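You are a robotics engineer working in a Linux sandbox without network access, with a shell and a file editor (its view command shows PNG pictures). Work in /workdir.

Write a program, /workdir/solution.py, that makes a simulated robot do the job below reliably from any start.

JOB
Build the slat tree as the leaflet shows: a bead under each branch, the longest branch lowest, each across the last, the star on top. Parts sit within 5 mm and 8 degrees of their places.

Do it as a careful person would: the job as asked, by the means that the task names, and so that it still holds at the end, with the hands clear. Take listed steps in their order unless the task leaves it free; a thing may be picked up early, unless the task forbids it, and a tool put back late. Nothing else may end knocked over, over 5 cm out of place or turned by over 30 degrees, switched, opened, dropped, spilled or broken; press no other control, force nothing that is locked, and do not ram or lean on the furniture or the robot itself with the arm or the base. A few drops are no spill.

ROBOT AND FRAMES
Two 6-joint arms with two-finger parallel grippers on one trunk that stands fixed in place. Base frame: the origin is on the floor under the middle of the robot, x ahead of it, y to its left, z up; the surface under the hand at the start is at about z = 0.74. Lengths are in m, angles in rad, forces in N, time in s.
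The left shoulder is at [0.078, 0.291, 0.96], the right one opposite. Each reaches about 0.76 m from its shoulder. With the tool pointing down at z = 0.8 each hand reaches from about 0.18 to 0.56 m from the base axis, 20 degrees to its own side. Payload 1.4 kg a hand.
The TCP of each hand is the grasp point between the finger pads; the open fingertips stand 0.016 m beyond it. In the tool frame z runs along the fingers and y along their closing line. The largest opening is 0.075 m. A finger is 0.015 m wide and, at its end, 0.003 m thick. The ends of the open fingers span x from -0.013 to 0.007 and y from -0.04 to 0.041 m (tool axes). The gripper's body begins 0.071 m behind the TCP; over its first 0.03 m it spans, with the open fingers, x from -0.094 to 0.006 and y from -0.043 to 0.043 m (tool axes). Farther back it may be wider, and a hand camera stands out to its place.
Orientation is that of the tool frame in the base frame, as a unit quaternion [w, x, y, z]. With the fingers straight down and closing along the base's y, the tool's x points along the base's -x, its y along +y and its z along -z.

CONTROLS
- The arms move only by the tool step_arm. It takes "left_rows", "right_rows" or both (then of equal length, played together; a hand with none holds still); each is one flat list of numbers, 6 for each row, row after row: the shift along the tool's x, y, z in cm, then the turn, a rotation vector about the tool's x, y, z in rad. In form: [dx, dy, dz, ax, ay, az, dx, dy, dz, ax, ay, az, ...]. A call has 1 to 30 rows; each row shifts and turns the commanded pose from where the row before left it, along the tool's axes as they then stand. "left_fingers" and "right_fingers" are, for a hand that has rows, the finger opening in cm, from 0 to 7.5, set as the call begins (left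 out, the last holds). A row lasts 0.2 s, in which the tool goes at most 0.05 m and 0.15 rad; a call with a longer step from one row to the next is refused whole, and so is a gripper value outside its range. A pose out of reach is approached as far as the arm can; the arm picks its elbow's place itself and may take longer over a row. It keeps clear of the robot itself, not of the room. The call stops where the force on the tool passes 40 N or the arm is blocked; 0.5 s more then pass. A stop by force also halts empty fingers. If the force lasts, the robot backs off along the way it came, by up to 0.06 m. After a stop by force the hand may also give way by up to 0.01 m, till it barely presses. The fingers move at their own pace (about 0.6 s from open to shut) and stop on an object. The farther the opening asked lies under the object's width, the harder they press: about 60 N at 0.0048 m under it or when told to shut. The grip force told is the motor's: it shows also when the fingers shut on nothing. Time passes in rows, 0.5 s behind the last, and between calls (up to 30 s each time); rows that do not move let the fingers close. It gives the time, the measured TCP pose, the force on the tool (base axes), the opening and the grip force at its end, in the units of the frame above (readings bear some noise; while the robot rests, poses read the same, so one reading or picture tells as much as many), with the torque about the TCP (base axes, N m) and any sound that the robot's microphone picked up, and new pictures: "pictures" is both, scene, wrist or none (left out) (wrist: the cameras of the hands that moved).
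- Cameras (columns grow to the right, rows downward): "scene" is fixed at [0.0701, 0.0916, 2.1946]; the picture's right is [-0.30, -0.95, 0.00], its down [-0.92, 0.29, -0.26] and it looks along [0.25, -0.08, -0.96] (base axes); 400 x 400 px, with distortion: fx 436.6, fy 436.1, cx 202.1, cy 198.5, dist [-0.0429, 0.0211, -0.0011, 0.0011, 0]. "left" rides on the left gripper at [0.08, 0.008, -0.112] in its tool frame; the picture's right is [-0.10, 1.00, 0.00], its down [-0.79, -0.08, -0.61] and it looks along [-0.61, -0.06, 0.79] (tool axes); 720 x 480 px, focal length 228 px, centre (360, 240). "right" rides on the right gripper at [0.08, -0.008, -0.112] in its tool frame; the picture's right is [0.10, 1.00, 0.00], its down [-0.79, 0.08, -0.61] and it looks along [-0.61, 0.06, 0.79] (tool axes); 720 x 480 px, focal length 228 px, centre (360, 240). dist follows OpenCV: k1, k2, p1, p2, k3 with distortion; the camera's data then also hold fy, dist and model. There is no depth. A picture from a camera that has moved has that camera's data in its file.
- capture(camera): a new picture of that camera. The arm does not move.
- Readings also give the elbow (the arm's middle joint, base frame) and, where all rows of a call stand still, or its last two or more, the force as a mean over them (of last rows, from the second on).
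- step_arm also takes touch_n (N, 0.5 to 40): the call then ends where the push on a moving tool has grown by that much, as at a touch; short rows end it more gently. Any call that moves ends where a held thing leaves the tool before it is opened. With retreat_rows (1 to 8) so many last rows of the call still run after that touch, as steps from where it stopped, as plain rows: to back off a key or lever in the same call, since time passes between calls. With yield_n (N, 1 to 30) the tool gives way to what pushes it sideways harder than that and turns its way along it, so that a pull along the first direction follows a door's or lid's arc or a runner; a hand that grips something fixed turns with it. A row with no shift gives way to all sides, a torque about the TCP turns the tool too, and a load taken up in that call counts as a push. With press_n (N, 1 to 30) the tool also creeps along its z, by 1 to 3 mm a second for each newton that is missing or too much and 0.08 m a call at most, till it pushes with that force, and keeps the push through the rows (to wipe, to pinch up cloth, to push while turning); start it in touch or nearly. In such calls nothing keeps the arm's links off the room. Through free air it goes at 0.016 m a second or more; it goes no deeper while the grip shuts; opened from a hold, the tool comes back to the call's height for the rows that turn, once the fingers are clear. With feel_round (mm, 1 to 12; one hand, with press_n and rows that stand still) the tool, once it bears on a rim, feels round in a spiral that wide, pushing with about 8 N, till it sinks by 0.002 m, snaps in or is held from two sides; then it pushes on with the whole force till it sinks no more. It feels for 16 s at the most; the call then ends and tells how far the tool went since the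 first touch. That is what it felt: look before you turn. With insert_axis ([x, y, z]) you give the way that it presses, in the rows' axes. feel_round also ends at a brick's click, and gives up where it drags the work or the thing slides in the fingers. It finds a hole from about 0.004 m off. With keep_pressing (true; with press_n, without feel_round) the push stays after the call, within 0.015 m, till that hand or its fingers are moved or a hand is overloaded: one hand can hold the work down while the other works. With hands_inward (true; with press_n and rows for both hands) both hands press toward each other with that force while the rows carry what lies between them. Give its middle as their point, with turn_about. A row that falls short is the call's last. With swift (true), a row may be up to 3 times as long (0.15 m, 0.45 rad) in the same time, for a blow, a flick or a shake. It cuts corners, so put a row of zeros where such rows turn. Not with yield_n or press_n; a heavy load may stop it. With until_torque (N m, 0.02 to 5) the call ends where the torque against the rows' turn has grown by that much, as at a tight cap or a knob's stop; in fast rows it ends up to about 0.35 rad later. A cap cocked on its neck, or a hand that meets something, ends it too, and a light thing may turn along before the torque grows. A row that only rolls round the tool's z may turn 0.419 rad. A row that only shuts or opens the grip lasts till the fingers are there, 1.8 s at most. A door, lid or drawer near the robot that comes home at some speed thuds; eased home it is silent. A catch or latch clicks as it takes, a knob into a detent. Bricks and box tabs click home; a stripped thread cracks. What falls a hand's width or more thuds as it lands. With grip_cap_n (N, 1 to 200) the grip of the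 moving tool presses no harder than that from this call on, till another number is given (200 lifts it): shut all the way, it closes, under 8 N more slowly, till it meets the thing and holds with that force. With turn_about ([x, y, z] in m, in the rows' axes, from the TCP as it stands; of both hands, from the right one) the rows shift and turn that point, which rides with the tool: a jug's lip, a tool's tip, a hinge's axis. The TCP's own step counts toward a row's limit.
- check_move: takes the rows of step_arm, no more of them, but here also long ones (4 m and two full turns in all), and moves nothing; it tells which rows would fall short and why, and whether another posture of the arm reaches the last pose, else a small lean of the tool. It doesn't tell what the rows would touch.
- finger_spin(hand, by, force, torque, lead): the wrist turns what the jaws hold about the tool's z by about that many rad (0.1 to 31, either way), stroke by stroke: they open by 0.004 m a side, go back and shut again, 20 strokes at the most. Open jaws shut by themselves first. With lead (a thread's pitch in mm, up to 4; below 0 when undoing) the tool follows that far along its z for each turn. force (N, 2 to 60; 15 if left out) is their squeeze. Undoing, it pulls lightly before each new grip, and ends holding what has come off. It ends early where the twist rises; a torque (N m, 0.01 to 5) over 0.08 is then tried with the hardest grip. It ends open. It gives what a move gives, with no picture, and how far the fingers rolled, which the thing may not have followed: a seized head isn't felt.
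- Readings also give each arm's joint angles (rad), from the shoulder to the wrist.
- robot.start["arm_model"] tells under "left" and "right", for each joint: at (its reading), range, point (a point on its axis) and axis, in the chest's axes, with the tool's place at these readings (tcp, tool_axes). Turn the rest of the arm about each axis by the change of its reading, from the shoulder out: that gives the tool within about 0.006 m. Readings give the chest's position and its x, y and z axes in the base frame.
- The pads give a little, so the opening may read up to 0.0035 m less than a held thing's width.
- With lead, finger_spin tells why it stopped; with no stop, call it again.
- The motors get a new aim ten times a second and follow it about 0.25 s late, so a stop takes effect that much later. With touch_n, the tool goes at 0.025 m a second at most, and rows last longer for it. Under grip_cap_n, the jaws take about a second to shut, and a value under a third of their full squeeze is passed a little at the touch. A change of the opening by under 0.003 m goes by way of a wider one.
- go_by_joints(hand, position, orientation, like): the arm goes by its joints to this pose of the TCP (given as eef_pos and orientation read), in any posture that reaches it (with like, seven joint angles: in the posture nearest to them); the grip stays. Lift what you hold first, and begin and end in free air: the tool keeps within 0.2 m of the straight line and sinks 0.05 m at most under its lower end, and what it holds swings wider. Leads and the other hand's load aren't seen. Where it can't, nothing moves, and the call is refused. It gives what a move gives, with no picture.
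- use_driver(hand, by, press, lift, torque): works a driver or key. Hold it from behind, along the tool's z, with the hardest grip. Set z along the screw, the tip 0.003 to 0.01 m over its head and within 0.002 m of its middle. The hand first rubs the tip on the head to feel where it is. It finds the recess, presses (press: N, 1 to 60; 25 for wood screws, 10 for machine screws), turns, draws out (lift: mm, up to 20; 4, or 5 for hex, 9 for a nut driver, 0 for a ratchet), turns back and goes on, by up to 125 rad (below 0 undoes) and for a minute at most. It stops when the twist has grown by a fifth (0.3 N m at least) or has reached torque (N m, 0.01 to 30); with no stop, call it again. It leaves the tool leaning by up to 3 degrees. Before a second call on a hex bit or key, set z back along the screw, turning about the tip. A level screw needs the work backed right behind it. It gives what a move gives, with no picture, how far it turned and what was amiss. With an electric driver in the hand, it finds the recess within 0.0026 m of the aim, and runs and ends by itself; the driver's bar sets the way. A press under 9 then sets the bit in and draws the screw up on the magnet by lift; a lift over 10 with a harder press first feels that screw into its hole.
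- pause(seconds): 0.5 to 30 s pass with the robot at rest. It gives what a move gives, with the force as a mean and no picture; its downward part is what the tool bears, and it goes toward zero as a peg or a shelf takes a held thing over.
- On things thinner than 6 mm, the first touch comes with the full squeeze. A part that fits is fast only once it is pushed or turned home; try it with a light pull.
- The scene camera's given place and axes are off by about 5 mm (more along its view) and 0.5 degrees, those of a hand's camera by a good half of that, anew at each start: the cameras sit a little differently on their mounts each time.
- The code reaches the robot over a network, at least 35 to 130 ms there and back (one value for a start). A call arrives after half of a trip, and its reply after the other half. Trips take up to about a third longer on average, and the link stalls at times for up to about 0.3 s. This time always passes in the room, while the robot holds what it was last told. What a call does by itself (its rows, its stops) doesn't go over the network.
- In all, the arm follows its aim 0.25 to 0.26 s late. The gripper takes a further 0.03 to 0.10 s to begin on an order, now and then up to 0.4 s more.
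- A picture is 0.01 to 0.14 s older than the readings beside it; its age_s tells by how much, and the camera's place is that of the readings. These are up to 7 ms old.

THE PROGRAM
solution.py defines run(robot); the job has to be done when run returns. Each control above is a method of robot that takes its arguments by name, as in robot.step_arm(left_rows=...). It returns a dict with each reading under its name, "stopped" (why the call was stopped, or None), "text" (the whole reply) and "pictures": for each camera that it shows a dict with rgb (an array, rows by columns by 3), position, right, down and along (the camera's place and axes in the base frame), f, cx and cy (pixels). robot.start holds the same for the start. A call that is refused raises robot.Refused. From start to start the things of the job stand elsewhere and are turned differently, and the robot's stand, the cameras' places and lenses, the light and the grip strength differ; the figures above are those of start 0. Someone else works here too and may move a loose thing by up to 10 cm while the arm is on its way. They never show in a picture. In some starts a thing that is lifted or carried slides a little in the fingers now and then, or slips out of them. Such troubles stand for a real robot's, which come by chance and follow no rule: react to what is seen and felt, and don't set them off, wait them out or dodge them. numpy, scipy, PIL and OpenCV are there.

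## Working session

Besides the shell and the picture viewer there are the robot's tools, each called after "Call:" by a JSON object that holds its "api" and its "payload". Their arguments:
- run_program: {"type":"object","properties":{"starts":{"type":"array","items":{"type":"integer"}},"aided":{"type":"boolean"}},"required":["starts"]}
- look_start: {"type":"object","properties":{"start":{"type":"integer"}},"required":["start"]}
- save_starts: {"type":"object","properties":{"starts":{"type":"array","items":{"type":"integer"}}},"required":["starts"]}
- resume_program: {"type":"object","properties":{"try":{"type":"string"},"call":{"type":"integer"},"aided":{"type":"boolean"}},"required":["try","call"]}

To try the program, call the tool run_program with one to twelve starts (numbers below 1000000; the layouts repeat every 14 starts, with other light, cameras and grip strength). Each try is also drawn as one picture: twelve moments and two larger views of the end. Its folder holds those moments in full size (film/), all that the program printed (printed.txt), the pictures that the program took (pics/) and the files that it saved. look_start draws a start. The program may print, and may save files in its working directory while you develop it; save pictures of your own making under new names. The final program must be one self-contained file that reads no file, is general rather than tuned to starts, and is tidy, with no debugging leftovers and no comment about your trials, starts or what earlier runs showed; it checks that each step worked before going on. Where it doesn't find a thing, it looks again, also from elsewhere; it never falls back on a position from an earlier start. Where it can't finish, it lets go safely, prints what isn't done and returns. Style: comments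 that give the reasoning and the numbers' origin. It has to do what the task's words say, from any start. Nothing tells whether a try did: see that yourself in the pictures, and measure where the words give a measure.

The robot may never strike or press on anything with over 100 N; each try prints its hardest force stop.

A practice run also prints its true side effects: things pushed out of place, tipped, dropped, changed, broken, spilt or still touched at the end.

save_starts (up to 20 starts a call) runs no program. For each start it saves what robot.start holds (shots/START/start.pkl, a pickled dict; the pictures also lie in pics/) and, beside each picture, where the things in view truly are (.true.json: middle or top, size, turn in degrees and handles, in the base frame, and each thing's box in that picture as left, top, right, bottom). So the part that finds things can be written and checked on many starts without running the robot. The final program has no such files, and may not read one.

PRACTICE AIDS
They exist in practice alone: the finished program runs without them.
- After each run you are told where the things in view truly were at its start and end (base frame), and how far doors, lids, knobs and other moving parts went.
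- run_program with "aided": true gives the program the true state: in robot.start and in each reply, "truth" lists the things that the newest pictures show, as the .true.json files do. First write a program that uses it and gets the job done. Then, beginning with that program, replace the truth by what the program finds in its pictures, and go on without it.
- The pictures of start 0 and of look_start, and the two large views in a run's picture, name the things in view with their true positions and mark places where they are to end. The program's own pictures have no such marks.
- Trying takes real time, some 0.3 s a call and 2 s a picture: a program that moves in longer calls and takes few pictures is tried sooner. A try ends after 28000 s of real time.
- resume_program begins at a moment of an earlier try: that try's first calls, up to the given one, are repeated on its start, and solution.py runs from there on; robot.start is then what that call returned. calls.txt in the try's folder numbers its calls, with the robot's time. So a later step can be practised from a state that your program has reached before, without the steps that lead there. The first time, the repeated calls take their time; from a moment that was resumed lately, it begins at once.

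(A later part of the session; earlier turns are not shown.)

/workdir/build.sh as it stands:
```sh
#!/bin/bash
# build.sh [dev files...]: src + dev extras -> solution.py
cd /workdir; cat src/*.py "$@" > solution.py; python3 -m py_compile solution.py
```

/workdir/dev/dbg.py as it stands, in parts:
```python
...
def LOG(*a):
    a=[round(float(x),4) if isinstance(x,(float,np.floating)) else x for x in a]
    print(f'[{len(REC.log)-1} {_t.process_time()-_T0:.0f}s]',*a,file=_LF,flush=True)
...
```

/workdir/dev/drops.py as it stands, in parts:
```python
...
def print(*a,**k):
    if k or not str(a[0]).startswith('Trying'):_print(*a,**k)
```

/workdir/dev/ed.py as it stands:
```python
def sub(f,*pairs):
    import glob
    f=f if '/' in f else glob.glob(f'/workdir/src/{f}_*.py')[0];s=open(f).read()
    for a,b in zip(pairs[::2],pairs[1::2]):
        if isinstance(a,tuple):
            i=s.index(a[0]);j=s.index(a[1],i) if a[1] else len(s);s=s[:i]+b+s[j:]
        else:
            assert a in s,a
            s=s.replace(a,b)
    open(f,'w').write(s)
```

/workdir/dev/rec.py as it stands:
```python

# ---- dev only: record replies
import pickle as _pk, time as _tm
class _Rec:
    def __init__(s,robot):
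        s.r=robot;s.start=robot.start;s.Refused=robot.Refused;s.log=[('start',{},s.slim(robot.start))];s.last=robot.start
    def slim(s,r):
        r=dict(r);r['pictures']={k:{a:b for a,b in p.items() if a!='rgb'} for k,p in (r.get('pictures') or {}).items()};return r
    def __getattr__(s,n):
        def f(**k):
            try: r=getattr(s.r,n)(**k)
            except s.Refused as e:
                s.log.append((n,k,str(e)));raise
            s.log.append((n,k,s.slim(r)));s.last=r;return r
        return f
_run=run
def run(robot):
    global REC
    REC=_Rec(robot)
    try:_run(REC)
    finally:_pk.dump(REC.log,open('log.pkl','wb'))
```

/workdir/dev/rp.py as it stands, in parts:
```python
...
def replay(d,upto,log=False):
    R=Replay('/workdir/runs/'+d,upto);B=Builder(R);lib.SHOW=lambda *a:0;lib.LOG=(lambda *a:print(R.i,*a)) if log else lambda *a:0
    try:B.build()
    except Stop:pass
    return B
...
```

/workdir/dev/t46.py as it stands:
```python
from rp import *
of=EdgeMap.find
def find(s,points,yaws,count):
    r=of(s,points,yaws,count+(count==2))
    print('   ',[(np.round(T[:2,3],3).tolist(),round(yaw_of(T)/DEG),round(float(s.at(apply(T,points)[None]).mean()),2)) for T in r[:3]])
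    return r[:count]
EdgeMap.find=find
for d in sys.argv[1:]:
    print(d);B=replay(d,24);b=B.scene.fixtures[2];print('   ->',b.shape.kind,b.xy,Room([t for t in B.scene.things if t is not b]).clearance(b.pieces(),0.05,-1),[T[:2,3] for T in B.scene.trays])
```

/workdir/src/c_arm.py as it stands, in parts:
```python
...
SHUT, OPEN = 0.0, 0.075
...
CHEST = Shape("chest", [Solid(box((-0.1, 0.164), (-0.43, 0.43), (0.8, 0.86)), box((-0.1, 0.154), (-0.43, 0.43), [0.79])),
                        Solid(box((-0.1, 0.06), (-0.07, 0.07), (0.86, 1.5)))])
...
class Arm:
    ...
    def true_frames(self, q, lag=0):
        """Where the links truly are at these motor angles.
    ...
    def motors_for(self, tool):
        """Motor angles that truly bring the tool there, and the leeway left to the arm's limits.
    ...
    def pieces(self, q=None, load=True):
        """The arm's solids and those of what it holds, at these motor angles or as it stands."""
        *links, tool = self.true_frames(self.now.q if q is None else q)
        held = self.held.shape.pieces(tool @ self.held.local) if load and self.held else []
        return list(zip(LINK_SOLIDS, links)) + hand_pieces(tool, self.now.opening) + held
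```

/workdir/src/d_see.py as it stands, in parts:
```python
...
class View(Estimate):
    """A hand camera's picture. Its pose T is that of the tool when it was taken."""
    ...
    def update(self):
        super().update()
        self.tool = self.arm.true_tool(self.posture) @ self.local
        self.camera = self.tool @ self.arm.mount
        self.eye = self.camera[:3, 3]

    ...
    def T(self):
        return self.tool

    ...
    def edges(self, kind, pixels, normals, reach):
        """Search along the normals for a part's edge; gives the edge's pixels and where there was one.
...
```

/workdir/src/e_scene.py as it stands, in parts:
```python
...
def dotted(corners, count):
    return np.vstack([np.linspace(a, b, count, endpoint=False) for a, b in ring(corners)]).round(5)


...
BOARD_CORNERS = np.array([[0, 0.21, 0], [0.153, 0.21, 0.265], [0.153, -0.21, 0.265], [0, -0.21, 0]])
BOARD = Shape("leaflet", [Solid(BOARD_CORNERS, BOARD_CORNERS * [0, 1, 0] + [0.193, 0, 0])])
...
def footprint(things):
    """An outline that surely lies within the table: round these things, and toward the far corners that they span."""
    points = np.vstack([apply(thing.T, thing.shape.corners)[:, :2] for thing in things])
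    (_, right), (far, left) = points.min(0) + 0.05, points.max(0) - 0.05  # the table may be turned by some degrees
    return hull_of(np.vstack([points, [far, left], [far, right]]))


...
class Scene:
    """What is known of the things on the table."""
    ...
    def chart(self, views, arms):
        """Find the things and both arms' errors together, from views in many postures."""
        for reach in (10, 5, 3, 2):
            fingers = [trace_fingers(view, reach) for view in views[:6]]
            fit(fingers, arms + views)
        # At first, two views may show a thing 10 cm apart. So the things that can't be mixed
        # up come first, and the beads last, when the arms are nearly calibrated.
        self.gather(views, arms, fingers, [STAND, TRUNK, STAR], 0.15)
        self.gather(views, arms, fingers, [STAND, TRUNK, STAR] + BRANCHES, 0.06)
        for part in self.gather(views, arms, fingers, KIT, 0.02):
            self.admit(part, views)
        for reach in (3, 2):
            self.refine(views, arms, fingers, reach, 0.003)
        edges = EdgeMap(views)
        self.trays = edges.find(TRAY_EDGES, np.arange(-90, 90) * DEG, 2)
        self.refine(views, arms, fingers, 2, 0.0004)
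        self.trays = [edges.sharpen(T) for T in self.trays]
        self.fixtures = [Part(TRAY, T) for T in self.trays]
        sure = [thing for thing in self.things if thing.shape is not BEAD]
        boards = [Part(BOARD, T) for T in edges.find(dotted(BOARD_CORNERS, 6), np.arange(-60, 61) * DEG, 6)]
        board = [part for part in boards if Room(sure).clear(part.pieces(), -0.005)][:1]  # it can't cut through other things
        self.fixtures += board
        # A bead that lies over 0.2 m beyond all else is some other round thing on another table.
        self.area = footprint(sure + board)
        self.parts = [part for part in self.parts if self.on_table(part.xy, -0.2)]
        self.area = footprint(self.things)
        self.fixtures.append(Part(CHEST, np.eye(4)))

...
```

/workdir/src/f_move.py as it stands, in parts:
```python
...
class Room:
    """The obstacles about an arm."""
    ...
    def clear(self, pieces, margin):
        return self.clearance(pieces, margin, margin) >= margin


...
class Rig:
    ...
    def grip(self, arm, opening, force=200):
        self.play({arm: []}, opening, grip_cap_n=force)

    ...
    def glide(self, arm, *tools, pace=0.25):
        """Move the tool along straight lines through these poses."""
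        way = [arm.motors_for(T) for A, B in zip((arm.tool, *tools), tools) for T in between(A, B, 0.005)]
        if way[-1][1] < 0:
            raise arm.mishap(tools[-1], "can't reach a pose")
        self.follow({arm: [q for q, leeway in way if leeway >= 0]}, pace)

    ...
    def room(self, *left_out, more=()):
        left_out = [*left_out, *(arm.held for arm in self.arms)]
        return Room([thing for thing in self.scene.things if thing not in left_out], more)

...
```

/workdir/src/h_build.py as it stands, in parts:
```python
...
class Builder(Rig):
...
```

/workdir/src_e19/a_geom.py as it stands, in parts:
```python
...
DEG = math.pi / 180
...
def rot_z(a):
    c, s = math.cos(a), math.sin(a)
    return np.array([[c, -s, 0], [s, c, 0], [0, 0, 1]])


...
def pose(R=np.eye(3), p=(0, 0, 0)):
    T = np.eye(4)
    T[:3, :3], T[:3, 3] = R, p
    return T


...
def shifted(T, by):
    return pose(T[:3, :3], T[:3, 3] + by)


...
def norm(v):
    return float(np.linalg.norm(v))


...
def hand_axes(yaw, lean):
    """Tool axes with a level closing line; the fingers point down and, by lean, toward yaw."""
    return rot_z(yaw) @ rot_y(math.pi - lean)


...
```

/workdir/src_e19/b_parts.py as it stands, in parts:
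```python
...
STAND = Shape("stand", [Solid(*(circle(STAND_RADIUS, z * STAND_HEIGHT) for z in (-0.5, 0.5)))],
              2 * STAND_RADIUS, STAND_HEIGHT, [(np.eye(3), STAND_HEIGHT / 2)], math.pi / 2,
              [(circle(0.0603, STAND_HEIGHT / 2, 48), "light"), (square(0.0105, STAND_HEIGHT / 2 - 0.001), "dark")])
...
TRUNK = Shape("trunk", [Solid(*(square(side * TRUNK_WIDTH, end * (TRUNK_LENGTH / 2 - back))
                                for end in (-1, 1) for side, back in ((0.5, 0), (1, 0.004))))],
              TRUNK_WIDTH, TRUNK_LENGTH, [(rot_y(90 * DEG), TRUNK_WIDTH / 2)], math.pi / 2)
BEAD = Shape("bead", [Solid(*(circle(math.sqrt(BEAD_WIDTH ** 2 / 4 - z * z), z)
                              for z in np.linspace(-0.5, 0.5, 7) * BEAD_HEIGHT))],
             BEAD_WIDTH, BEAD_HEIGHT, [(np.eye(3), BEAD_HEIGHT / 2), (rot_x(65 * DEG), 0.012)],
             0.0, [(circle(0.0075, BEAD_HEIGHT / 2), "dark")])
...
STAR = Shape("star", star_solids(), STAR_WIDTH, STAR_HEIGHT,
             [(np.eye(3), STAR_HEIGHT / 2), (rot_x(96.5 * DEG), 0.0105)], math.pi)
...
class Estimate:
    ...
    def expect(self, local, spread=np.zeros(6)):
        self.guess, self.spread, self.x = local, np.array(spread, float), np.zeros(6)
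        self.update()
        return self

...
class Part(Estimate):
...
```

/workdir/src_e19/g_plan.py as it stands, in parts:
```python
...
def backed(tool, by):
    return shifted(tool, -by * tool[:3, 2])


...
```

```bash
cd /workdir/dev; cat > e24.py <<'E'
from ed import sub
sub('e',
('        sure = [thing','        self.parts = [part for'),
'''        room = Room(self.fixtures, CHEST.pieces(np.eye(4)))  # the board can't cut through these
        boards = edges.find(dotted(BOARD_CORNERS, 6), np.arange(-60, 61) * DEG, 6)
        self.fixtures += [Part(BOARD, T) for T in boards if room.clear(BOARD.pieces(T), -0.005)][:1]
        # A bead that lies over 0.2 m beyond all else is some other round thing on another table.
        self.area = footprint(thing for thing in self.things if thing.shape is not BEAD)
''')
E
python3 e24.py; python3 t46.py 035_start54 | tail -1; cat > t47.py <<'E'
import glob,cv2,numpy as np,re,sys
seen={}
for d in sorted(glob.glob('/workdir/runs/*_start*'))+sorted(glob.glob('/workdir/shots/*')):
    s=int(re.findall(r'\d+',d)[-1])
    for c in('left','right'):
        f=sorted(glob.glob(f'{d}/pics/*000_{c}.png'))
        if not f or (s,c[0]) in seen:continue
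        im=np.float32(cv2.imread(f[0]));g=im.mean(2);b=cv2.GaussianBlur(g,(0,0),3)
        gr=np.hypot(*np.gradient(b));flat=(gr<0.4)&(b>25)&(b<230)
        noise=1.48*np.median(abs(g-cv2.GaussianBlur(g,(0,0),2))[flat])
        g1=np.hypot(*np.gradient(g));g2=np.hypot(*np.gradient(cv2.GaussianBlur(g,(0,0),1.5)))
        e=(g2>np.percentile(g2,99.3))
        sharp=np.median((cv2.dilate(g1,np.ones((3,3)))/g2.clip(1e-3))[e])
        bl=cv2.GaussianBlur(im,(0,0),2);L=np.log(bl+4);t=np.dstack([L[...,2]-L[...,1],L[...,1]-L[...,0]])
        m=flat&(b>np.percentile(b,75));
        seen[s,c[0]]=g.mean(),noise,sharp,*np.median(t[m],0),np.percentile(g,85)
K=list(seen);A=np.array([seen[k] for k in K]);print(len(K))
for j,n in enumerate('mean noise sharp red yellow p85'.split()):
    o=np.argsort(A[:,j]);print(n,'med %.2f'%np.median(A[:,j]),' '.join(f'{K[i][0]}{K[i][1]}:{A[i,j]:.2f}' for i in [*o[:5],*o[-5:]]))
E
python3 t47.py
```

```text
   -> leaflet [ 0.749 -0.02 ] 0.037233123724917244 [array([0.495, 0.285]), array([ 0.526, -0.41 ])]
168
mean med 89.90 12r:57.92 33l:63.78 7r:65.01 62l:69.59 61r:72.45 51r:111.68 41r:116.27 63l:116.32 28r:117.59 54r:135.69
noise med 0.72 1010r:0.66 1000r:0.67 9r:0.67 1019r:0.67 15r:0.67 12l:0.83 31r:0.84 41r:0.85 28r:0.85 54r:1.11
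sharp med 2.58 30l:1.81 27l:1.84 15r:1.84 1006r:1.87 28l:1.88 36l:3.38 1010l:3.40 25l:3.44 34r:3.49 17r:3.61
red med -0.00 47l:-0.09 1019r:-0.08 1010r:-0.08 18r:-0.07 1001l:-0.06 37l:0.08 42l:0.09 29l:0.09 1008r:0.10 26l:0.13
yellow med 0.08 32l:-0.04 1019r:-0.04 28l:-0.03 32r:-0.02 47l:-0.02 57r:0.20 36l:0.20 34l:0.21 26l:0.22 1005l:0.23
p85 med 149.83 12r:98.00 62l:109.00 33l:117.00 62r:118.33 61r:119.67 33r:189.67 20r:191.00 1009r:193.00 41r:198.67 54r:244.00
```

```bash
cd /workdir; cat > dev/degrade.py <<'E'

# ---- dev only: degrade pictures
_MODES={461:('bright',1.35,0,0,(1,1,1)),440:('dark',.62,0,2.5,(1,1,1)),386:('blur',1,.85,0,(1,1,1)),464:('warm',1.15,0,0,(1.1,1,.88)),518:('cold',1.15,0,0,(.9,1,1.12))}
_vi=View.__init__;_MODE=[]
def _init(s,arm,picture,other):
    if not _MODE:
        x=[t for t in REC.start['truth'] if 'stand' in t['name']][0]['centre'][0]
        _MODE.append(_MODES.get(round(x*1000)));print('mode',_MODE[0])
    if _MODE[0]:
        _,gain,blur,noise,cast=_MODE[0];im=np.float32(picture['rgb'])*gain*np.float32(cast)
        if blur:im=cv2.GaussianBlur(im,(0,0),blur)
        im=im+noise*np.random.default_rng(len(REC.log)).normal(size=im.shape)
        picture=dict(picture,rgb=np.uint8(im.round().clip(0,255)))
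    _vi(s,arm,picture,other)
View.__init__=_init
E
./build.sh dev/dbg.py dev/degrade.py dev/rec.py
```

```text
(no output)
```

Call:
{"api": "run_program", "payload": {"starts": [54,64,66,67,69,70], "aided": true}}

```text
start 54: the program ran to its end; ended at 1134 s after 596 calls; force stops 0; side effects: none; picture: runs/036_start54/film.png
truly, at the start (base frame, m): log slice stand middle [0.548, 0.033, 0.758], turned -61.0 degrees; square tree trunk middle [0.517, -0.315, 0.749], turned -83.0 degrees; tree bead middle [0.605, -0.376, 0.752], turned 1.0 degrees; tree branch middle [0.495, 0.285, 0.75], turned -90.0 degrees; tree bead middle [0.478, -0.178, 0.748], turned -127.0 degrees; tree branch middle [0.607, 0.325, 0.75], turned -90.0 degrees; tree bead middle [0.391, -0.392, 0.752], turned 174.0 degrees; tree branch middle [0.375, 0.268, 0.75], turned -94.0 degrees; tree bead middle [0.387, -0.103, 0.748], turned 92.0 degrees; tree branch middle [0.388, 0.118, 0.746], turned 157.0 degrees; tree bead middle [0.496, -0.09, 0.748], turned -27.0 degrees; tree branch middle [0.432, 0.008, 0.746], turned -86.0 degrees; tree bead middle [0.387, -0.18, 0.748], turned 28.0 degrees; tree branch middle [0.379, 0.486, 0.746], turned 144.0 degrees; tree bead middle [0.669, -0.101, 0.748], turned 13.0 degrees; tree branch middle [0.551, 0.22, 0.75], turned 169.0 degrees
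truly, at the end (base frame, m): log slice stand middle [0.547, 0.033, 0.758], turned -60.0 degrees; tree bead middle [0.547, 0.034, 0.839], turned 76.0 degrees; tree branch middle [0.547, 0.033, 0.798], turned -60.0 degrees; tree bead middle [0.546, 0.033, 0.895], turned -99.0 degrees; tree branch middle [0.547, 0.033, 0.826], turned 30.0 degrees; tree bead middle [0.547, 0.033, 0.951], turned -172.0 degrees; tree branch middle [0.547, 0.033, 0.853], turned -60.0 degrees; tree bead middle [0.547, 0.033, 0.812], turned 163.0 degrees; tree branch middle [0.547, 0.033, 0.881], turned -150.0 degrees; tree bead middle [0.547, 0.033, 0.784], turned -54.0 degrees; tree branch middle [0.547, 0.033, 0.909], turned -60.0 degrees; tree bead middle [0.547, 0.033, 0.867], turned 24.0 degrees; tree branch middle [0.547, 0.033, 0.937], turned -150.0 degrees; tree bead middle [0.547, 0.032, 0.923], turned 30.0 degrees; tree branch middle [0.547, 0.033, 0.965], turned 120.0 degrees; tree top star middle [0.547, 0.033, 1.002], turned 120.0 degrees
mode None
The tree is built.

start 64: the program ran to its end; ended at 1344 s after 680 calls; force stops 0; side effects: none; picture: runs/036_start64/film.png
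truly, at the start (base frame, m): log slice stand middle [0.461, -0.004, 0.758], turned -13.0 degrees; square tree trunk middle [0.495, -0.15, 0.749], turned -90.0 degrees; tree bead middle [0.346, -0.02, 0.748], turned 2.0 degrees; tree branch middle [0.669, 0.055, 0.746], turned 85.0 degrees; tree bead middle [0.502, -0.41, 0.748], turned -98.0 degrees; tree branch middle [0.607, 0.425, 0.75], turned -90.0 degrees; tree bead middle [0.35, -0.433, 0.748], turned 77.0 degrees; tree branch middle [0.345, 0.137, 0.746], turned -99.0 degrees; tree bead middle [0.738, -0.226, 0.748], turned 68.0 degrees; tree branch middle [0.581, 0.608, 0.746], turned -12.0 degrees; tree bead middle [0.482, -0.197, 0.752], turned 57.0 degrees; tree branch middle [0.601, 0.201, 0.746], turned -106.0 degrees; tree bead middle [0.313, -0.17, 0.748], turned 52.0 degrees; tree branch middle [0.318, 0.445, 0.746], turned -74.0 degrees; tree bead middle [0.599, -0.041, 0.748], turned -106.0 degrees; tree branch middle [0.498, 0.195, 0.746], turned 72.0 degrees
truly, at the end (base frame, m): log slice stand middle [0.464, -0.005, 0.758], turned -14.0 degrees; tree bead middle [0.464, -0.005, 0.867], turned -52.0 degrees; tree branch middle [0.464, -0.005, 0.798], turned 76.0 degrees; tree bead middle [0.464, -0.005, 0.839], turned 37.0 degrees; tree branch middle [0.464, -0.005, 0.826], turned 166.0 degrees; tree bead middle [0.464, -0.005, 0.895], turned -171.0 degrees; tree branch middle [0.464, -0.005, 0.853], turned -104.0 degrees; tree bead middle [0.464, -0.005, 0.923], turned 139.0 degrees; tree branch middle [0.464, -0.005, 0.881], turned -14.0 degrees; tree bead middle [0.464, -0.005, 0.812], turned 105.0 degrees; tree branch middle [0.464, -0.005, 0.909], turned 76.0 degrees; tree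 bead middle [0.464, -0.005, 0.951], turned 101.0 degrees; tree branch middle [0.464, -0.005, 0.937], turned 166.0 degrees; tree bead middle [0.464, -0.005, 0.784], turned -173.0 degrees; tree branch middle [0.464, -0.004, 0.965], turned -103.0 degrees; tree top star middle [0.464, -0.004, 1.002], turned 77.0 degrees
mode ('bright', 1.35, 0, 0, (1, 1, 1))
Trying again: the 180 mm branch is no longer where it was
The tree is built.

start 66: the program ran to its end; ended at 1119 s after 592 calls; force stops 0; side effects: none; picture: runs/036_start66/film.png
truly, at the start (base frame, m): log slice stand middle [0.44, 0.027, 0.758], turned -2.0 degrees; square tree trunk middle [0.545, -0.2, 0.749], turned -90.0 degrees; tree bead middle [0.457, -0.083, 0.748], turned 96.0 degrees; tree branch middle [0.56, 0.4, 0.75], turned -89.0 degrees; tree bead middle [0.515, -0.089, 0.748], turned -15.0 degrees; tree branch middle [0.368, 0.356, 0.746], turned -86.0 degrees; tree bead middle [0.492, -0.291, 0.752], turned 19.0 degrees; tree branch middle [0.462, 0.385, 0.75], turned 51.0 degrees; tree bead middle [0.601, -0.327, 0.752], turned 179.0 degrees; tree branch middle [0.647, 0.465, 0.75], turned 171.0 degrees; tree bead middle [0.365, -0.271, 0.748], turned -164.0 degrees; tree branch middle [0.655, 0.127, 0.746], turned -61.0 degrees; tree bead middle [0.502, -0.398, 0.752], turned 167.0 degrees; tree branch middle [0.572, 0.167, 0.746], turned -2.0 degrees; tree bead middle [0.629, -0.278, 0.752], turned 101.0 degrees; tree branch middle [0.455, 0.144, 0.746], turned -177.0 degrees
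truly, at the end (base frame, m): log slice stand middle [0.441, 0.027, 0.758], turned -2.0 degrees; tree bead middle [0.441, 0.028, 0.784], turned -176.0 degrees; tree branch middle [0.44, 0.027, 0.798], turned 178.0 degrees; tree bead middle [0.44, 0.027, 0.812], turned 1.0 degrees; tree branch middle [0.44, 0.027, 0.826], turned 88.0 degrees; tree bead middle [0.44, 0.028, 0.923], turned 20.0 degrees; tree branch middle [0.44, 0.028, 0.853], turned -2.0 degrees; tree bead middle [0.44, 0.028, 0.867], turned -114.0 degrees; tree branch middle [0.44, 0.028, 0.881], turned 88.0 degrees; tree bead middle [0.441, 0.028, 0.951], turned -106.0 degrees; tree branch middle [0.44, 0.028, 0.909], turned -2.0 degrees; tree bead middle [0.44, 0.028, 0.895], turned -93.0 degrees; tree branch middle [0.44, 0.028, 0.937], turned -92.0 degrees; tree bead middle [0.441, 0.027, 0.839], turned 136.0 degrees; tree branch middle [0.44, 0.028, 0.965], turned 178.0 degrees; tree top star middle [0.441, 0.027, 1.002], turned -3.0 degrees
mode ('dark', 0.62, 0, 2.5, (1, 1, 1))
Trying again: the 180 mm branch did not go on
Trying again: the 92 mm branch is no longer where it was
The tree is built.

start 67: the program ran to its end; ended at 1200 s after 599 calls; force stops 0; side effects: none; picture: runs/036_start67/film.png
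truly, at the start (base frame, m): log slice stand middle [0.386, -0.182, 0.758], turned 63.0 degrees; square tree trunk middle [0.395, -0.35, 0.749], turned -90.0 degrees; tree bead middle [0.264, -0.44, 0.752], turned 178.0 degrees; tree branch middle [0.296, -0.031, 0.746], turned -16.0 degrees; tree bead middle [0.324, -0.623, 0.748], turned -32.0 degrees; tree branch middle [0.507, 0.225, 0.75], turned -90.0 degrees; tree bead middle [0.554, -0.267, 0.748], turned 92.0 degrees; tree branch middle [0.283, 0.135, 0.75], turned -90.0 degrees; tree bead middle [0.245, -0.181, 0.748], turned -63.0 degrees; tree branch middle [0.617, 0.208, 0.746], turned -41.0 degrees; tree bead middle [0.218, -0.472, 0.748], turned 120.0 degrees; tree branch middle [0.532, -0.106, 0.746], turned 7.0 degrees; tree bead middle [0.253, -0.253, 0.748], turned 135.0 degrees; tree branch middle [0.335, 0.25, 0.75], turned 18.0 degrees; tree bead middle [0.512, -0.54, 0.752], turned -163.0 degrees; tree branch middle [0.212, 0.255, 0.746], turned 104.0 degrees
truly, at the end (base frame, m): log slice stand middle [0.388, -0.181, 0.758], turned 63.0 degrees; tree bead middle [0.388, -0.181, 0.923], turned 176.0 degrees; tree branch middle [0.388, -0.181, 0.798], turned 63.0 degrees; tree bead middle [0.389, -0.181, 0.867], turned 14.0 degrees; tree branch middle [0.388, -0.181, 0.826], turned -27.0 degrees; tree bead middle [0.388, -0.181, 0.812], turned 65.0 degrees; tree branch middle [0.388, -0.181, 0.853], turned -117.0 degrees; tree branch middle [0.388, -0.181, 0.881], turned -27.0 degrees; tree bead middle [0.389, -0.182, 0.951], turned 132.0 degrees; tree branch middle [0.388, -0.181, 0.909], turned 63.0 degrees; tree bead middle [0.388, -0.181, 0.895], turned 36.0 degrees; tree branch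 middle [0.388, -0.181, 0.937], turned 153.0 degrees; tree bead middle [0.388, -0.181, 0.839], turned -51.0 degrees; tree branch middle [0.389, -0.181, 0.965], turned 63.0 degrees; tree top star middle [0.389, -0.181, 1.002], turned 62.0 degrees; tree bead tray middle [0.395, -0.445, 0.747], turned -90.0 degrees
mode ('blur', 1, 0.85, 0, (1, 1, 1))
The tree is built.

start 69: the program ran to its end; ended at 1084 s after 582 calls; force stops 0; side effects: none; picture: runs/036_start69/film.png
truly, at the start (base frame, m): log slice stand middle [0.464, 0.013, 0.758], turned -90.0 degrees; square tree trunk middle [0.445, -0.15, 0.749], turned -90.0 degrees; tree bead middle [0.557, -0.352, 0.752], turned 67.0 degrees; tree branch middle [0.405, 0.418, 0.75], turned 96.0 degrees; tree bead middle [0.333, 0.003, 0.748], turned 17.0 degrees; tree branch middle [0.551, 0.442, 0.75], turned -90.0 degrees; tree bead middle [0.282, 0.013, 0.748], turned -101.0 degrees; tree branch middle [0.328, 0.35, 0.75], turned -90.0 degrees; tree bead middle [0.619, 0.022, 0.748], turned -50.0 degrees; tree branch middle [0.359, 0.12, 0.746], turned -2.0 degrees; tree bead middle [0.397, -0.347, 0.752], turned 44.0 degrees; tree branch middle [0.607, 0.104, 0.746], turned 160.0 degrees; tree bead middle [0.397, -0.435, 0.748], turned -127.0 degrees; tree branch middle [0.391, 0.559, 0.746], turned -154.0 degrees; tree bead middle [0.541, -0.247, 0.752], turned 125.0 degrees; tree branch middle [0.741, 0.381, 0.746], turned 21.0 degrees
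truly, at the end (base frame, m): log slice stand middle [0.465, 0.014, 0.758], turned -89.0 degrees; tree bead middle [0.464, 0.013, 0.923], turned 170.0 degrees; tree branch middle [0.465, 0.013, 0.798], turned 1.0 degrees; tree bead middle [0.465, 0.014, 0.839], turned -33.0 degrees; tree branch middle [0.465, 0.013, 0.826], turned 89.0 degrees; tree bead middle [0.464, 0.013, 0.895], turned -9.0 degrees; tree branch middle [0.465, 0.014, 0.853], turned 180.0 degrees; tree bead middle [0.465, 0.013, 0.784], turned -81.0 degrees; tree branch middle [0.464, 0.013, 0.881], turned -90.0 degrees; tree bead middle [0.464, 0.014, 0.951], turned 38.0 degrees; tree branch middle [0.464, 0.013, 0.909], turned -180.0 degrees; tree bead middle [0.465, 0.013, 0.867], turned -131.0 degrees; tree branch middle [0.464, 0.013, 0.937], turned 90.0 degrees; tree bead middle [0.465, 0.013, 0.812], turned -153.0 degrees; tree branch middle [0.464, 0.014, 0.965], turned 1.0 degrees; tree top star middle [0.464, 0.013, 1.002], turned -179.0 degrees
mode ('warm', 1.15, 0, 0, (1.1, 1, 0.88))
The tree is built.

start 70: the program ran to its end; ended at 1049 s after 539 calls; force stops 0; side effects: none; picture: runs/036_start70/film.png
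truly, at the start (base frame, m): log slice stand middle [0.518, 0.029, 0.758], turned -176.0 degrees; square tree trunk middle [0.435, -0.256, 0.749], turned -87.0 degrees; tree bead middle [0.292, -0.122, 0.748], turned 94.0 degrees; tree branch middle [0.377, 0.33, 0.75], turned -86.0 degrees; tree bead middle [0.311, 0.038, 0.748], turned 173.0 degrees; tree branch middle [0.519, 0.144, 0.746], turned 177.0 degrees; tree bead middle [0.333, -0.324, 0.752], turned -24.0 degrees; tree branch middle [0.269, 0.272, 0.75], turned -86.0 degrees; tree bead middle [0.348, -0.029, 0.748], turned -113.0 degrees; tree branch middle [0.671, 0.334, 0.746], turned -55.0 degrees; tree bead middle [0.355, -0.147, 0.748], turned -111.0 degrees; tree branch middle [0.251, 0.049, 0.746], turned -113.0 degrees; tree bead middle [0.35, -0.382, 0.752], turned 177.0 degrees; tree branch middle [0.301, 0.394, 0.75], turned 43.0 degrees; tree bead middle [0.55, -0.412, 0.752], turned -91.0 degrees; tree branch middle [0.329, 0.487, 0.746], turned -63.0 degrees
truly, at the end (base frame, m): log slice stand middle [0.519, 0.03, 0.758], turned -166.0 degrees; tree bead middle [0.518, 0.03, 0.895], turned 178.0 degrees; tree branch middle [0.519, 0.03, 0.798], turned -166.0 degrees; tree bead middle [0.518, 0.03, 0.867], turned -113.0 degrees; tree branch middle [0.519, 0.03, 0.826], turned 104.0 degrees; tree bead middle [0.517, 0.029, 0.951], turned 70.0 degrees; tree branch middle [0.518, 0.03, 0.853], turned -166.0 degrees; tree bead middle [0.519, 0.029, 0.784], turned 10.0 degrees; tree branch middle [0.518, 0.03, 0.881], turned -76.0 degrees; tree bead middle [0.519, 0.029, 0.812], turned -83.0 degrees; tree branch middle [0.518, 0.03, 0.909], turned 14.0 degrees; tree bead middle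 [0.518, 0.03, 0.923], turned -75.0 degrees; tree branch middle [0.518, 0.03, 0.937], turned -76.0 degrees; tree bead middle [0.518, 0.03, 0.839], turned -31.0 degrees; tree branch middle [0.518, 0.03, 0.965], turned -166.0 degrees; tree top star middle [0.518, 0.029, 1.002], turned 14.0 degrees
mode ('cold', 1.15, 0, 0, (0.9, 1, 1.12))
The tree is built.
```

```bash
cd /workdir/dev; cat > t48.py <<'E'
from rp import *
import lib
os_=lib.sightings;oc=Scene.chart;K={}
def chart(s,views,arms):
    K['v']=views; oc(s,views,arms)
Scene.chart=chart
def sg(view,shapes,known=(),fallen=False):
    r=os_(view,shapes,known,fallen)
    if view in K['v'] and K['v'].index(view)>=K['k']:
        for sc,p in r:
            if p.shape is K['s']:p.expect(shifted(p.T,K['d']))
    return r
lib.sightings=sg
rng=np.random.default_rng(int(sys.argv[1]))
for d in sys.argv[2:]:
    K.update(k=99);B0=replay(d,24);T=pose(hand_axes(0,.6),[.45,0,.85])
    for s in(STAND,TRUNK):
      for k in(12,16):
        K.update(k=k,s=s,d=rng.uniform(.03,.1)*rot_z(rng.uniform(0,6.28))[:,0]);B=replay(d,24)
        print(d,s.name,k,K['d'],len(B0.scene.parts),len(B.scene.parts),[round(1e3*norm((a.true_frames(b.motors_for(T)[0])[-1]-b.true_frames(b.motors_for(T)[0])[-1])[:3,3]),1) for a,b in zip(B.arms,B0.arms)],flush=True)
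E
python3 t48.py 0 033_start52 033_start53 033_start55 033_start56 > /tmp/o1 & python3 t48.py 1 033_start58 033_start60 033_start61 036_start54 > /tmp/o2; wait; cat /tmp/o1 /tmp/o2; for s in 64 66; do grep -B3 MISHAP ../runs/036_start$s/log.txt | grep -v " tree " | cut -c1-160; done
```

```text
033_start52 stand 12 [-0.009  0.074  0.   ] 17 17 [0.0, 0.0]
033_start52 stand 16 [0.033 0.003 0.   ] 17 17 [0.0, 0.0]
033_start52 trunk 12 [ 0.074 -0.046  0.   ] 17 17 [0.0, 0.0]
033_start52 trunk 16 [-0.009 -0.072  0.   ] 17 17 [0.0, 0.0]
033_start53 stand 12 [ 0.062 -0.027  0.   ] 17 17 [0.0, 0.1]
033_start53 stand 16 [0.087 0.001 0.   ] 17 17 [0.0, 0.0]
033_start53 trunk 12 [0.088 0.019 0.   ] 17 17 [0.0, 0.1]
033_start53 trunk 16 [0.037 0.072 0.   ] 17 17 [0.0, 0.1]
033_start55 stand 12 [-0.087 -0.023  0.   ] 17 17 [0.0, 0.0]
033_start55 stand 16 [-0.045  0.024  0.   ] 17 17 [0.0, 0.0]
033_start55 trunk 12 [0.023 0.023 0.   ] 17 17 [0.0, 0.0]
033_start55 trunk 16 [-0.046 -0.061  0.   ] 17 17 [0.0, 0.0]
033_start56 stand 12 [-0.054  0.049  0.   ] 17 17 [0.0, 0.0]
033_start56 stand 16 [ 0.099 -0.012  0.   ] 17 17 [0.0, 0.0]
033_start56 trunk 12 [-0.046 -0.063  0.   ] 17 17 [0.0, 0.0]
033_start56 trunk 16 [-0.06  0.05  0.  ] 17 17 [0.0, 0.0]
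033_start58 stand 12 [ 0.063 -0.02   0.   ] 16 16 [0.0, 0.1]
033_start58 stand 16 [ 0.038 -0.013  0.   ] 16 16 [0.0, 0.0]
033_start58 trunk 12 [-0.046  0.024  0.   ] 16 16 [0.1, 0.1]
033_start58 trunk 16 [-0.074  0.048  0.   ] 16 16 [0.1, 0.0]
033_start60 stand 12 [0.067 0.012 0.   ] 17 17 [0.0, 0.0]
033_start60 stand 16 [-0.08 -0.02  0.  ] 17 17 [0.0, 0.0]
033_start60 trunk 12 [ 0.013 -0.052  0.   ] 17 17 [0.0, 0.0]
033_start60 trunk 16 [-0.049  0.015  0.   ] 17 17 [0.0, 0.0]
033_start61 stand 12 [-0.032  0.023  0.   ] 17 17 [0.0, 0.0]
033_start61 stand 16 [-0.003  0.044  0.   ] 17 17 [0.0, 0.0]
033_start61 trunk 12 [-0.016  0.081  0.   ] 17 17 [0.0, 0.0]
033_start61 trunk 16 [ 0.063 -0.008  0.   ] 17 17 [0.0, 0.0]
036_start54 stand 12 [-0.016 -0.096  0.   ] 17 17 [0.0, 0.0]
036_start54 stand 16 [-0.011  0.067  0.   ] 17 17 [0.0, 0.0]
036_start54 trunk 12 [ 0.04  -0.008  0.   ] 17 17 [0.0, 0.0]
036_start54 trunk 16 [0.049 0.044 0.   ] 17 17 [0.0, 0.0]
[110 36s] STANDS 3 [-0.34 -1.15]
[110 37s] push 180 mm branch left
[114 37s] before branch 0.06/227 d[ 24.4 -80.   -0.1] tilt 0.0/0 yaw 85.7/84 z0.746
[114 37s] MISHAP the 180 mm branch is no longer where it was
[141 43s] off 0.007 [-0.91  1.23 -1.38] [ 0.29  0.22 -0.07] [-0.8  1.2 -4.6]
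[143 43s] off -0.012 [-1.96  2.17 10.72] [-2.7  -4.5   0.81] [ 2.6 -3.1  6.7]
[144 43s] MISHAP the 180 mm branch did not go on
--
[399 65s] STANDS 11 [-0.35  1.  ]
[399 65s] take 92 mm branch left 47.0 0.8645
[402 65s] before branch 0.00/53 d[31.  46.4  0.2] tilt 0.0/0 yaw 118.5/-60 z0.746
[402 65s] MISHAP the 92 mm branch is no longer where it was
```

View /workdir/runs/036_start70/film.png

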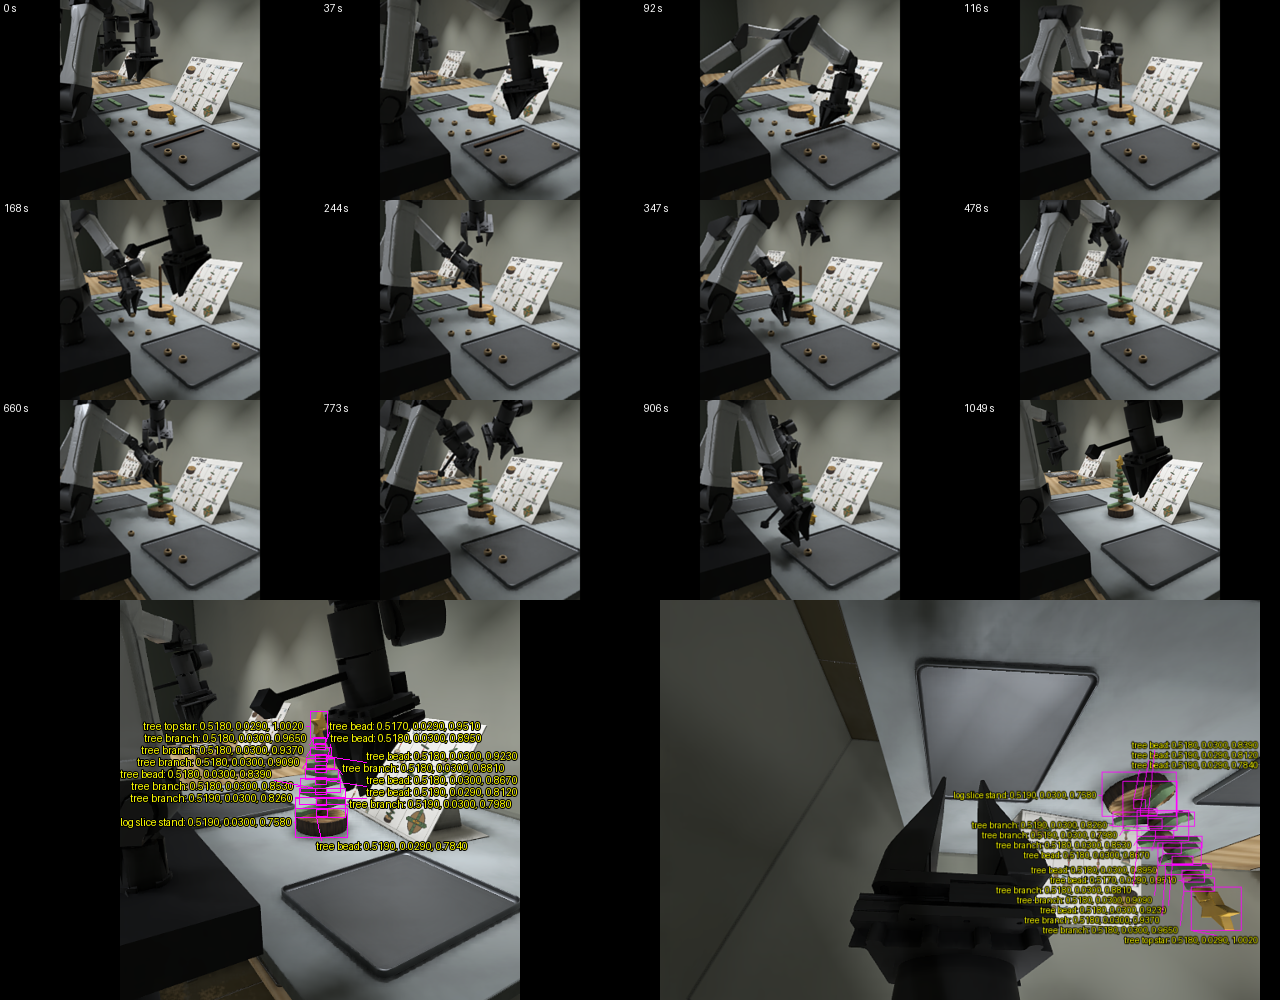

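```bash
cd /workdir/dev; cat short.py drops.py fault.py
```

```text
# ---- dev only: stop early
_step0=Builder.step
def _sstep(s):
    if len(s.tree)==10:raise RuntimeError('short')
    return _step0(s)
Builder.step=_sstep

# ---- dev only: many awkward drops
MAX_MISHAPS=200;MAX_STEPS=260
_rng=np.random.default_rng(int(_t.time()))
_deliver,_seat,_step=Builder.deliver,Builder.seat,Builder.step
_Q=[TRUNK,STAR,BRANCHES[0],BRANCHES[_rng.integers(1,4)]]
_S=dict(drops=0,steps=0)
def _dseat(s):
    sh=_Q[0]
    if sh is TRUNK:return _seat(s)
    k=STACK.index(sh)+6*(sh is BEAD);foot=STAND_DEPTH-TRUNK_LENGTH/2+sum(x.height for x in STACK[:k])
    return Seat(s.tree[1],sh,foot+sh.height/2,TRUNK_LENGTH/2-foot,[0])
def _next():
    _Q.pop(0);_S.update(drops=0,steps=0)
    if not _Q:raise RuntimeError('drops done')
def _ddeliver(s,arm,seat):
    part=arm.held
    if part.shape is not seat.shape:return _deliver(s,arm,seat)
    if _S['drops'] and _S['steps']>=0:
        s.see_held(arm);LOG('RECOVERED',part.shape.name,_S['steps']);_S['steps']=-100
    if _S['drops']>=(2 if part.shape is TRUNK else 3 if part.shape is STAR else 2):
        if part.shape is TRUNK:return _deliver(s,arm,seat)
        s.let_go(arm);return _next()
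    s.see_held(arm);R=arm.tool[:3,:3];off=(arm.tool@part.local)[:3,3]-arm.tool[:3,3]
    for n in range(300):
        mode=_rng.choice(['rim','part','free'],p=[.2,.8,0] if part.shape.kind=='branch' else [.7,.2,.1]) if n%30==0 else mode
        others=[p for p in s.scene.parts if p is not part and (p.shape.kind in('branch','bead') or n%5==0)]
        xy={'rim':apply(s.scene.trays[_rng.integers(len(s.scene.trays))],TRAY_EDGES[_rng.integers(len(TRAY_EDGES))])[:2] if s.scene.trays else np.zeros(2),
            'part':others[_rng.integers(len(others))].xy,'free':_rng.uniform((.25,-.4),(.55,.4))}[mode]+_rng.normal(size=2)*.015
        R2=rot_z(_rng.uniform(-.7,.7))@R@rot_y(_rng.uniform(-.3,.1));off2=R2@R.T@off
        tool=pose(R2,np.r_[xy,TABLE_Z+_rng.uniform(.05,.12)]-off2)
        if .22<xy[0]<.6 and s.scene.on_table(xy,.06) and strain(arm,tool)<1 and s.room().clear(arm.pieces(arm.motors_for(tool)[0]),.012) and lowest(arm.pieces(arm.motors_for(tool)[0]))>TABLE_Z+.02:break
    else:tool=arm.tool
    s.arrive(arm,[tool]);_S.update(drops=_S['drops']+1,steps=0)
    LOG('FAULT drop',part.shape.name,mode,xy*1e3);s.grip(arm,arm.taken.width+.02)
    with suppress(Mishap):s.glide(arm,raised(arm.tool,.04))
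    s.grip(arm,SHUT);s.see_held(arm)
def _dstep(s):
    if _Q[0] is TRUNK and len(s.tree)==2:_next()
    _S['steps']+=1
    if _S['steps']>8 and not any(a.held for a in s.arms):
        LOG('GAVE UP',_Q[0].name);print('GAVE UP',_Q[0].name)
        if _Q[0] is TRUNK or len(s.scene.parts)<len(KIT)-1:raise RuntimeError('stuck')
        _next()
    try:return _step(s)
    except Mishap as m:
        if 'to be seen' in str(m):_S['steps']+=3
        raise
Builder.deliver,Builder.seat,Builder.step=_ddeliver,_dseat,_dstep
_print=print
def print(*a,**k):
    if k or not str(a[0]).startswith('Trying'):_print(*a,**k)

# ---- dev only: injected faults
_take,_mount=Builder.take,Builder.mount
_cnt={}
_rng=np.random.default_rng(1)
DROPS={('trunk',1):0,('trunk',2):0.03,('bead',1):0.08,('48 mm branch',1):0.08,('star',1):0,('star',2):0.04}
MOVES={1,4}
SHORT=True
def _ftake(s,plan):
    _take(s,plan);n=plan.part.shape.name;_cnt[n]=_cnt.get(n,0)+1;arm=plan.grip.arm
    if (n,_cnt[n]) in DROPS:
        h=DROPS[n,_cnt[n]]
        with suppress(Mishap):
            if h:s.glide(arm,raised(arm.tool,h)@pose(rot_z(.3)@rot_y(.1 if n=='trunk' else .3)))
        LOG('FAULT drop',n);s.grip(arm,arm.taken.width+.012)
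        if n=='star':s.glide(arm,backed(arm.tool,.05))
        s.grip(arm,SHUT)
def _fmount(s,plan,seat):
    if len(s.tree) in MOVES:
        MOVES.discard(len(s.tree));st=s.tree[0];T=st.T;_rng=np.random.default_rng(len(REC.log))
        for _ in range(30):
            st.expect(shifted(T@pose(rot_z(_rng.uniform(-.35,.35))),rot_z(_rng.uniform(0,6.28))[:,0]*_rng.uniform(.04,.1)))
            seat=s.seat();p=plan_mount(s,plan.part,plan.part.T,seat,plan.grip)
            if p:LOG('FAULT move',(st.T-T)[:2,3]*1e3,(yaw_of(st.T)-yaw_of(T))/DEG);plan=p;break
        else:st.expect(T);seat=s.seat();plan=plan_mount(s,plan.part,plan.part.T,seat,plan.grip)
    return _mount(s,plan,seat)
Builder.take,Builder.mount=_ftake,_fmount
if SHORT:   # short tree: trunk, bead, 48 mm branch, star at the tip
    _seat,_step=Builder.seat,Builder.step
    KIT[3],KIT[15]=KIT[15],KIT[3];KIT[4],KIT[16]=KIT[16],KIT[4]
    def _fseat(s):
        if len(s.tree)!=4:return _seat(s)
        foot=STAND_DEPTH-TRUNK_LENGTH/2+7*.028
        return Seat(s.tree[1],STAR,foot+STAR.height/2,TRUNK_LENGTH/2-foot,[0])
    def _fstep(s):
        if len(s.tree)==5:raise RuntimeError('short tree done')
        return _step(s)
    Builder.seat,Builder.step=_fseat,_fstep
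```

```bash
cd /workdir; cat > dev/fault2.py <<'E'

# ---- dev only: injected faults in a whole build
_take,_mount,_ss=Builder.take,Builder.mount,Builder.see_stand
_rng=np.random.default_rng(int(_t.time()*1000)%2**31)
_DR=set(_rng.choice(np.arange(1,17),3,replace=False));_MV={int(_rng.integers(2,15))};_S0=[1]
def _far(T):return shifted(T@pose(rot_z(_rng.uniform(-.3,.3))),rot_z(_rng.uniform(0,6.28))[:,0]*_rng.uniform(.03,.1))
def _fss(s):
    if _S0:
        _S0.pop();st=s.tree[0];T=st.T;st.expect(_far(T));LOG('FAULT stand',(st.T-T)[:2,3]*1e3)
    return _ss(s)
def _ftake(s,plan):
    _take(s,plan);arm=plan.grip.arm
    if len(s.tree) in _DR:
        _DR.discard(len(s.tree));LOG('FAULT drop',plan.part.shape.name);s.grip(arm,arm.taken.width+.012)
        if plan.part.shape is STAR:s.glide(arm,backed(arm.tool,.05))
        s.grip(arm,SHUT)
Builder.take,Builder.see_stand=_ftake,_fss
E
./build.sh dev/dbg.py dev/fault2.py dev/rec.py
```

```text
(no output)
```

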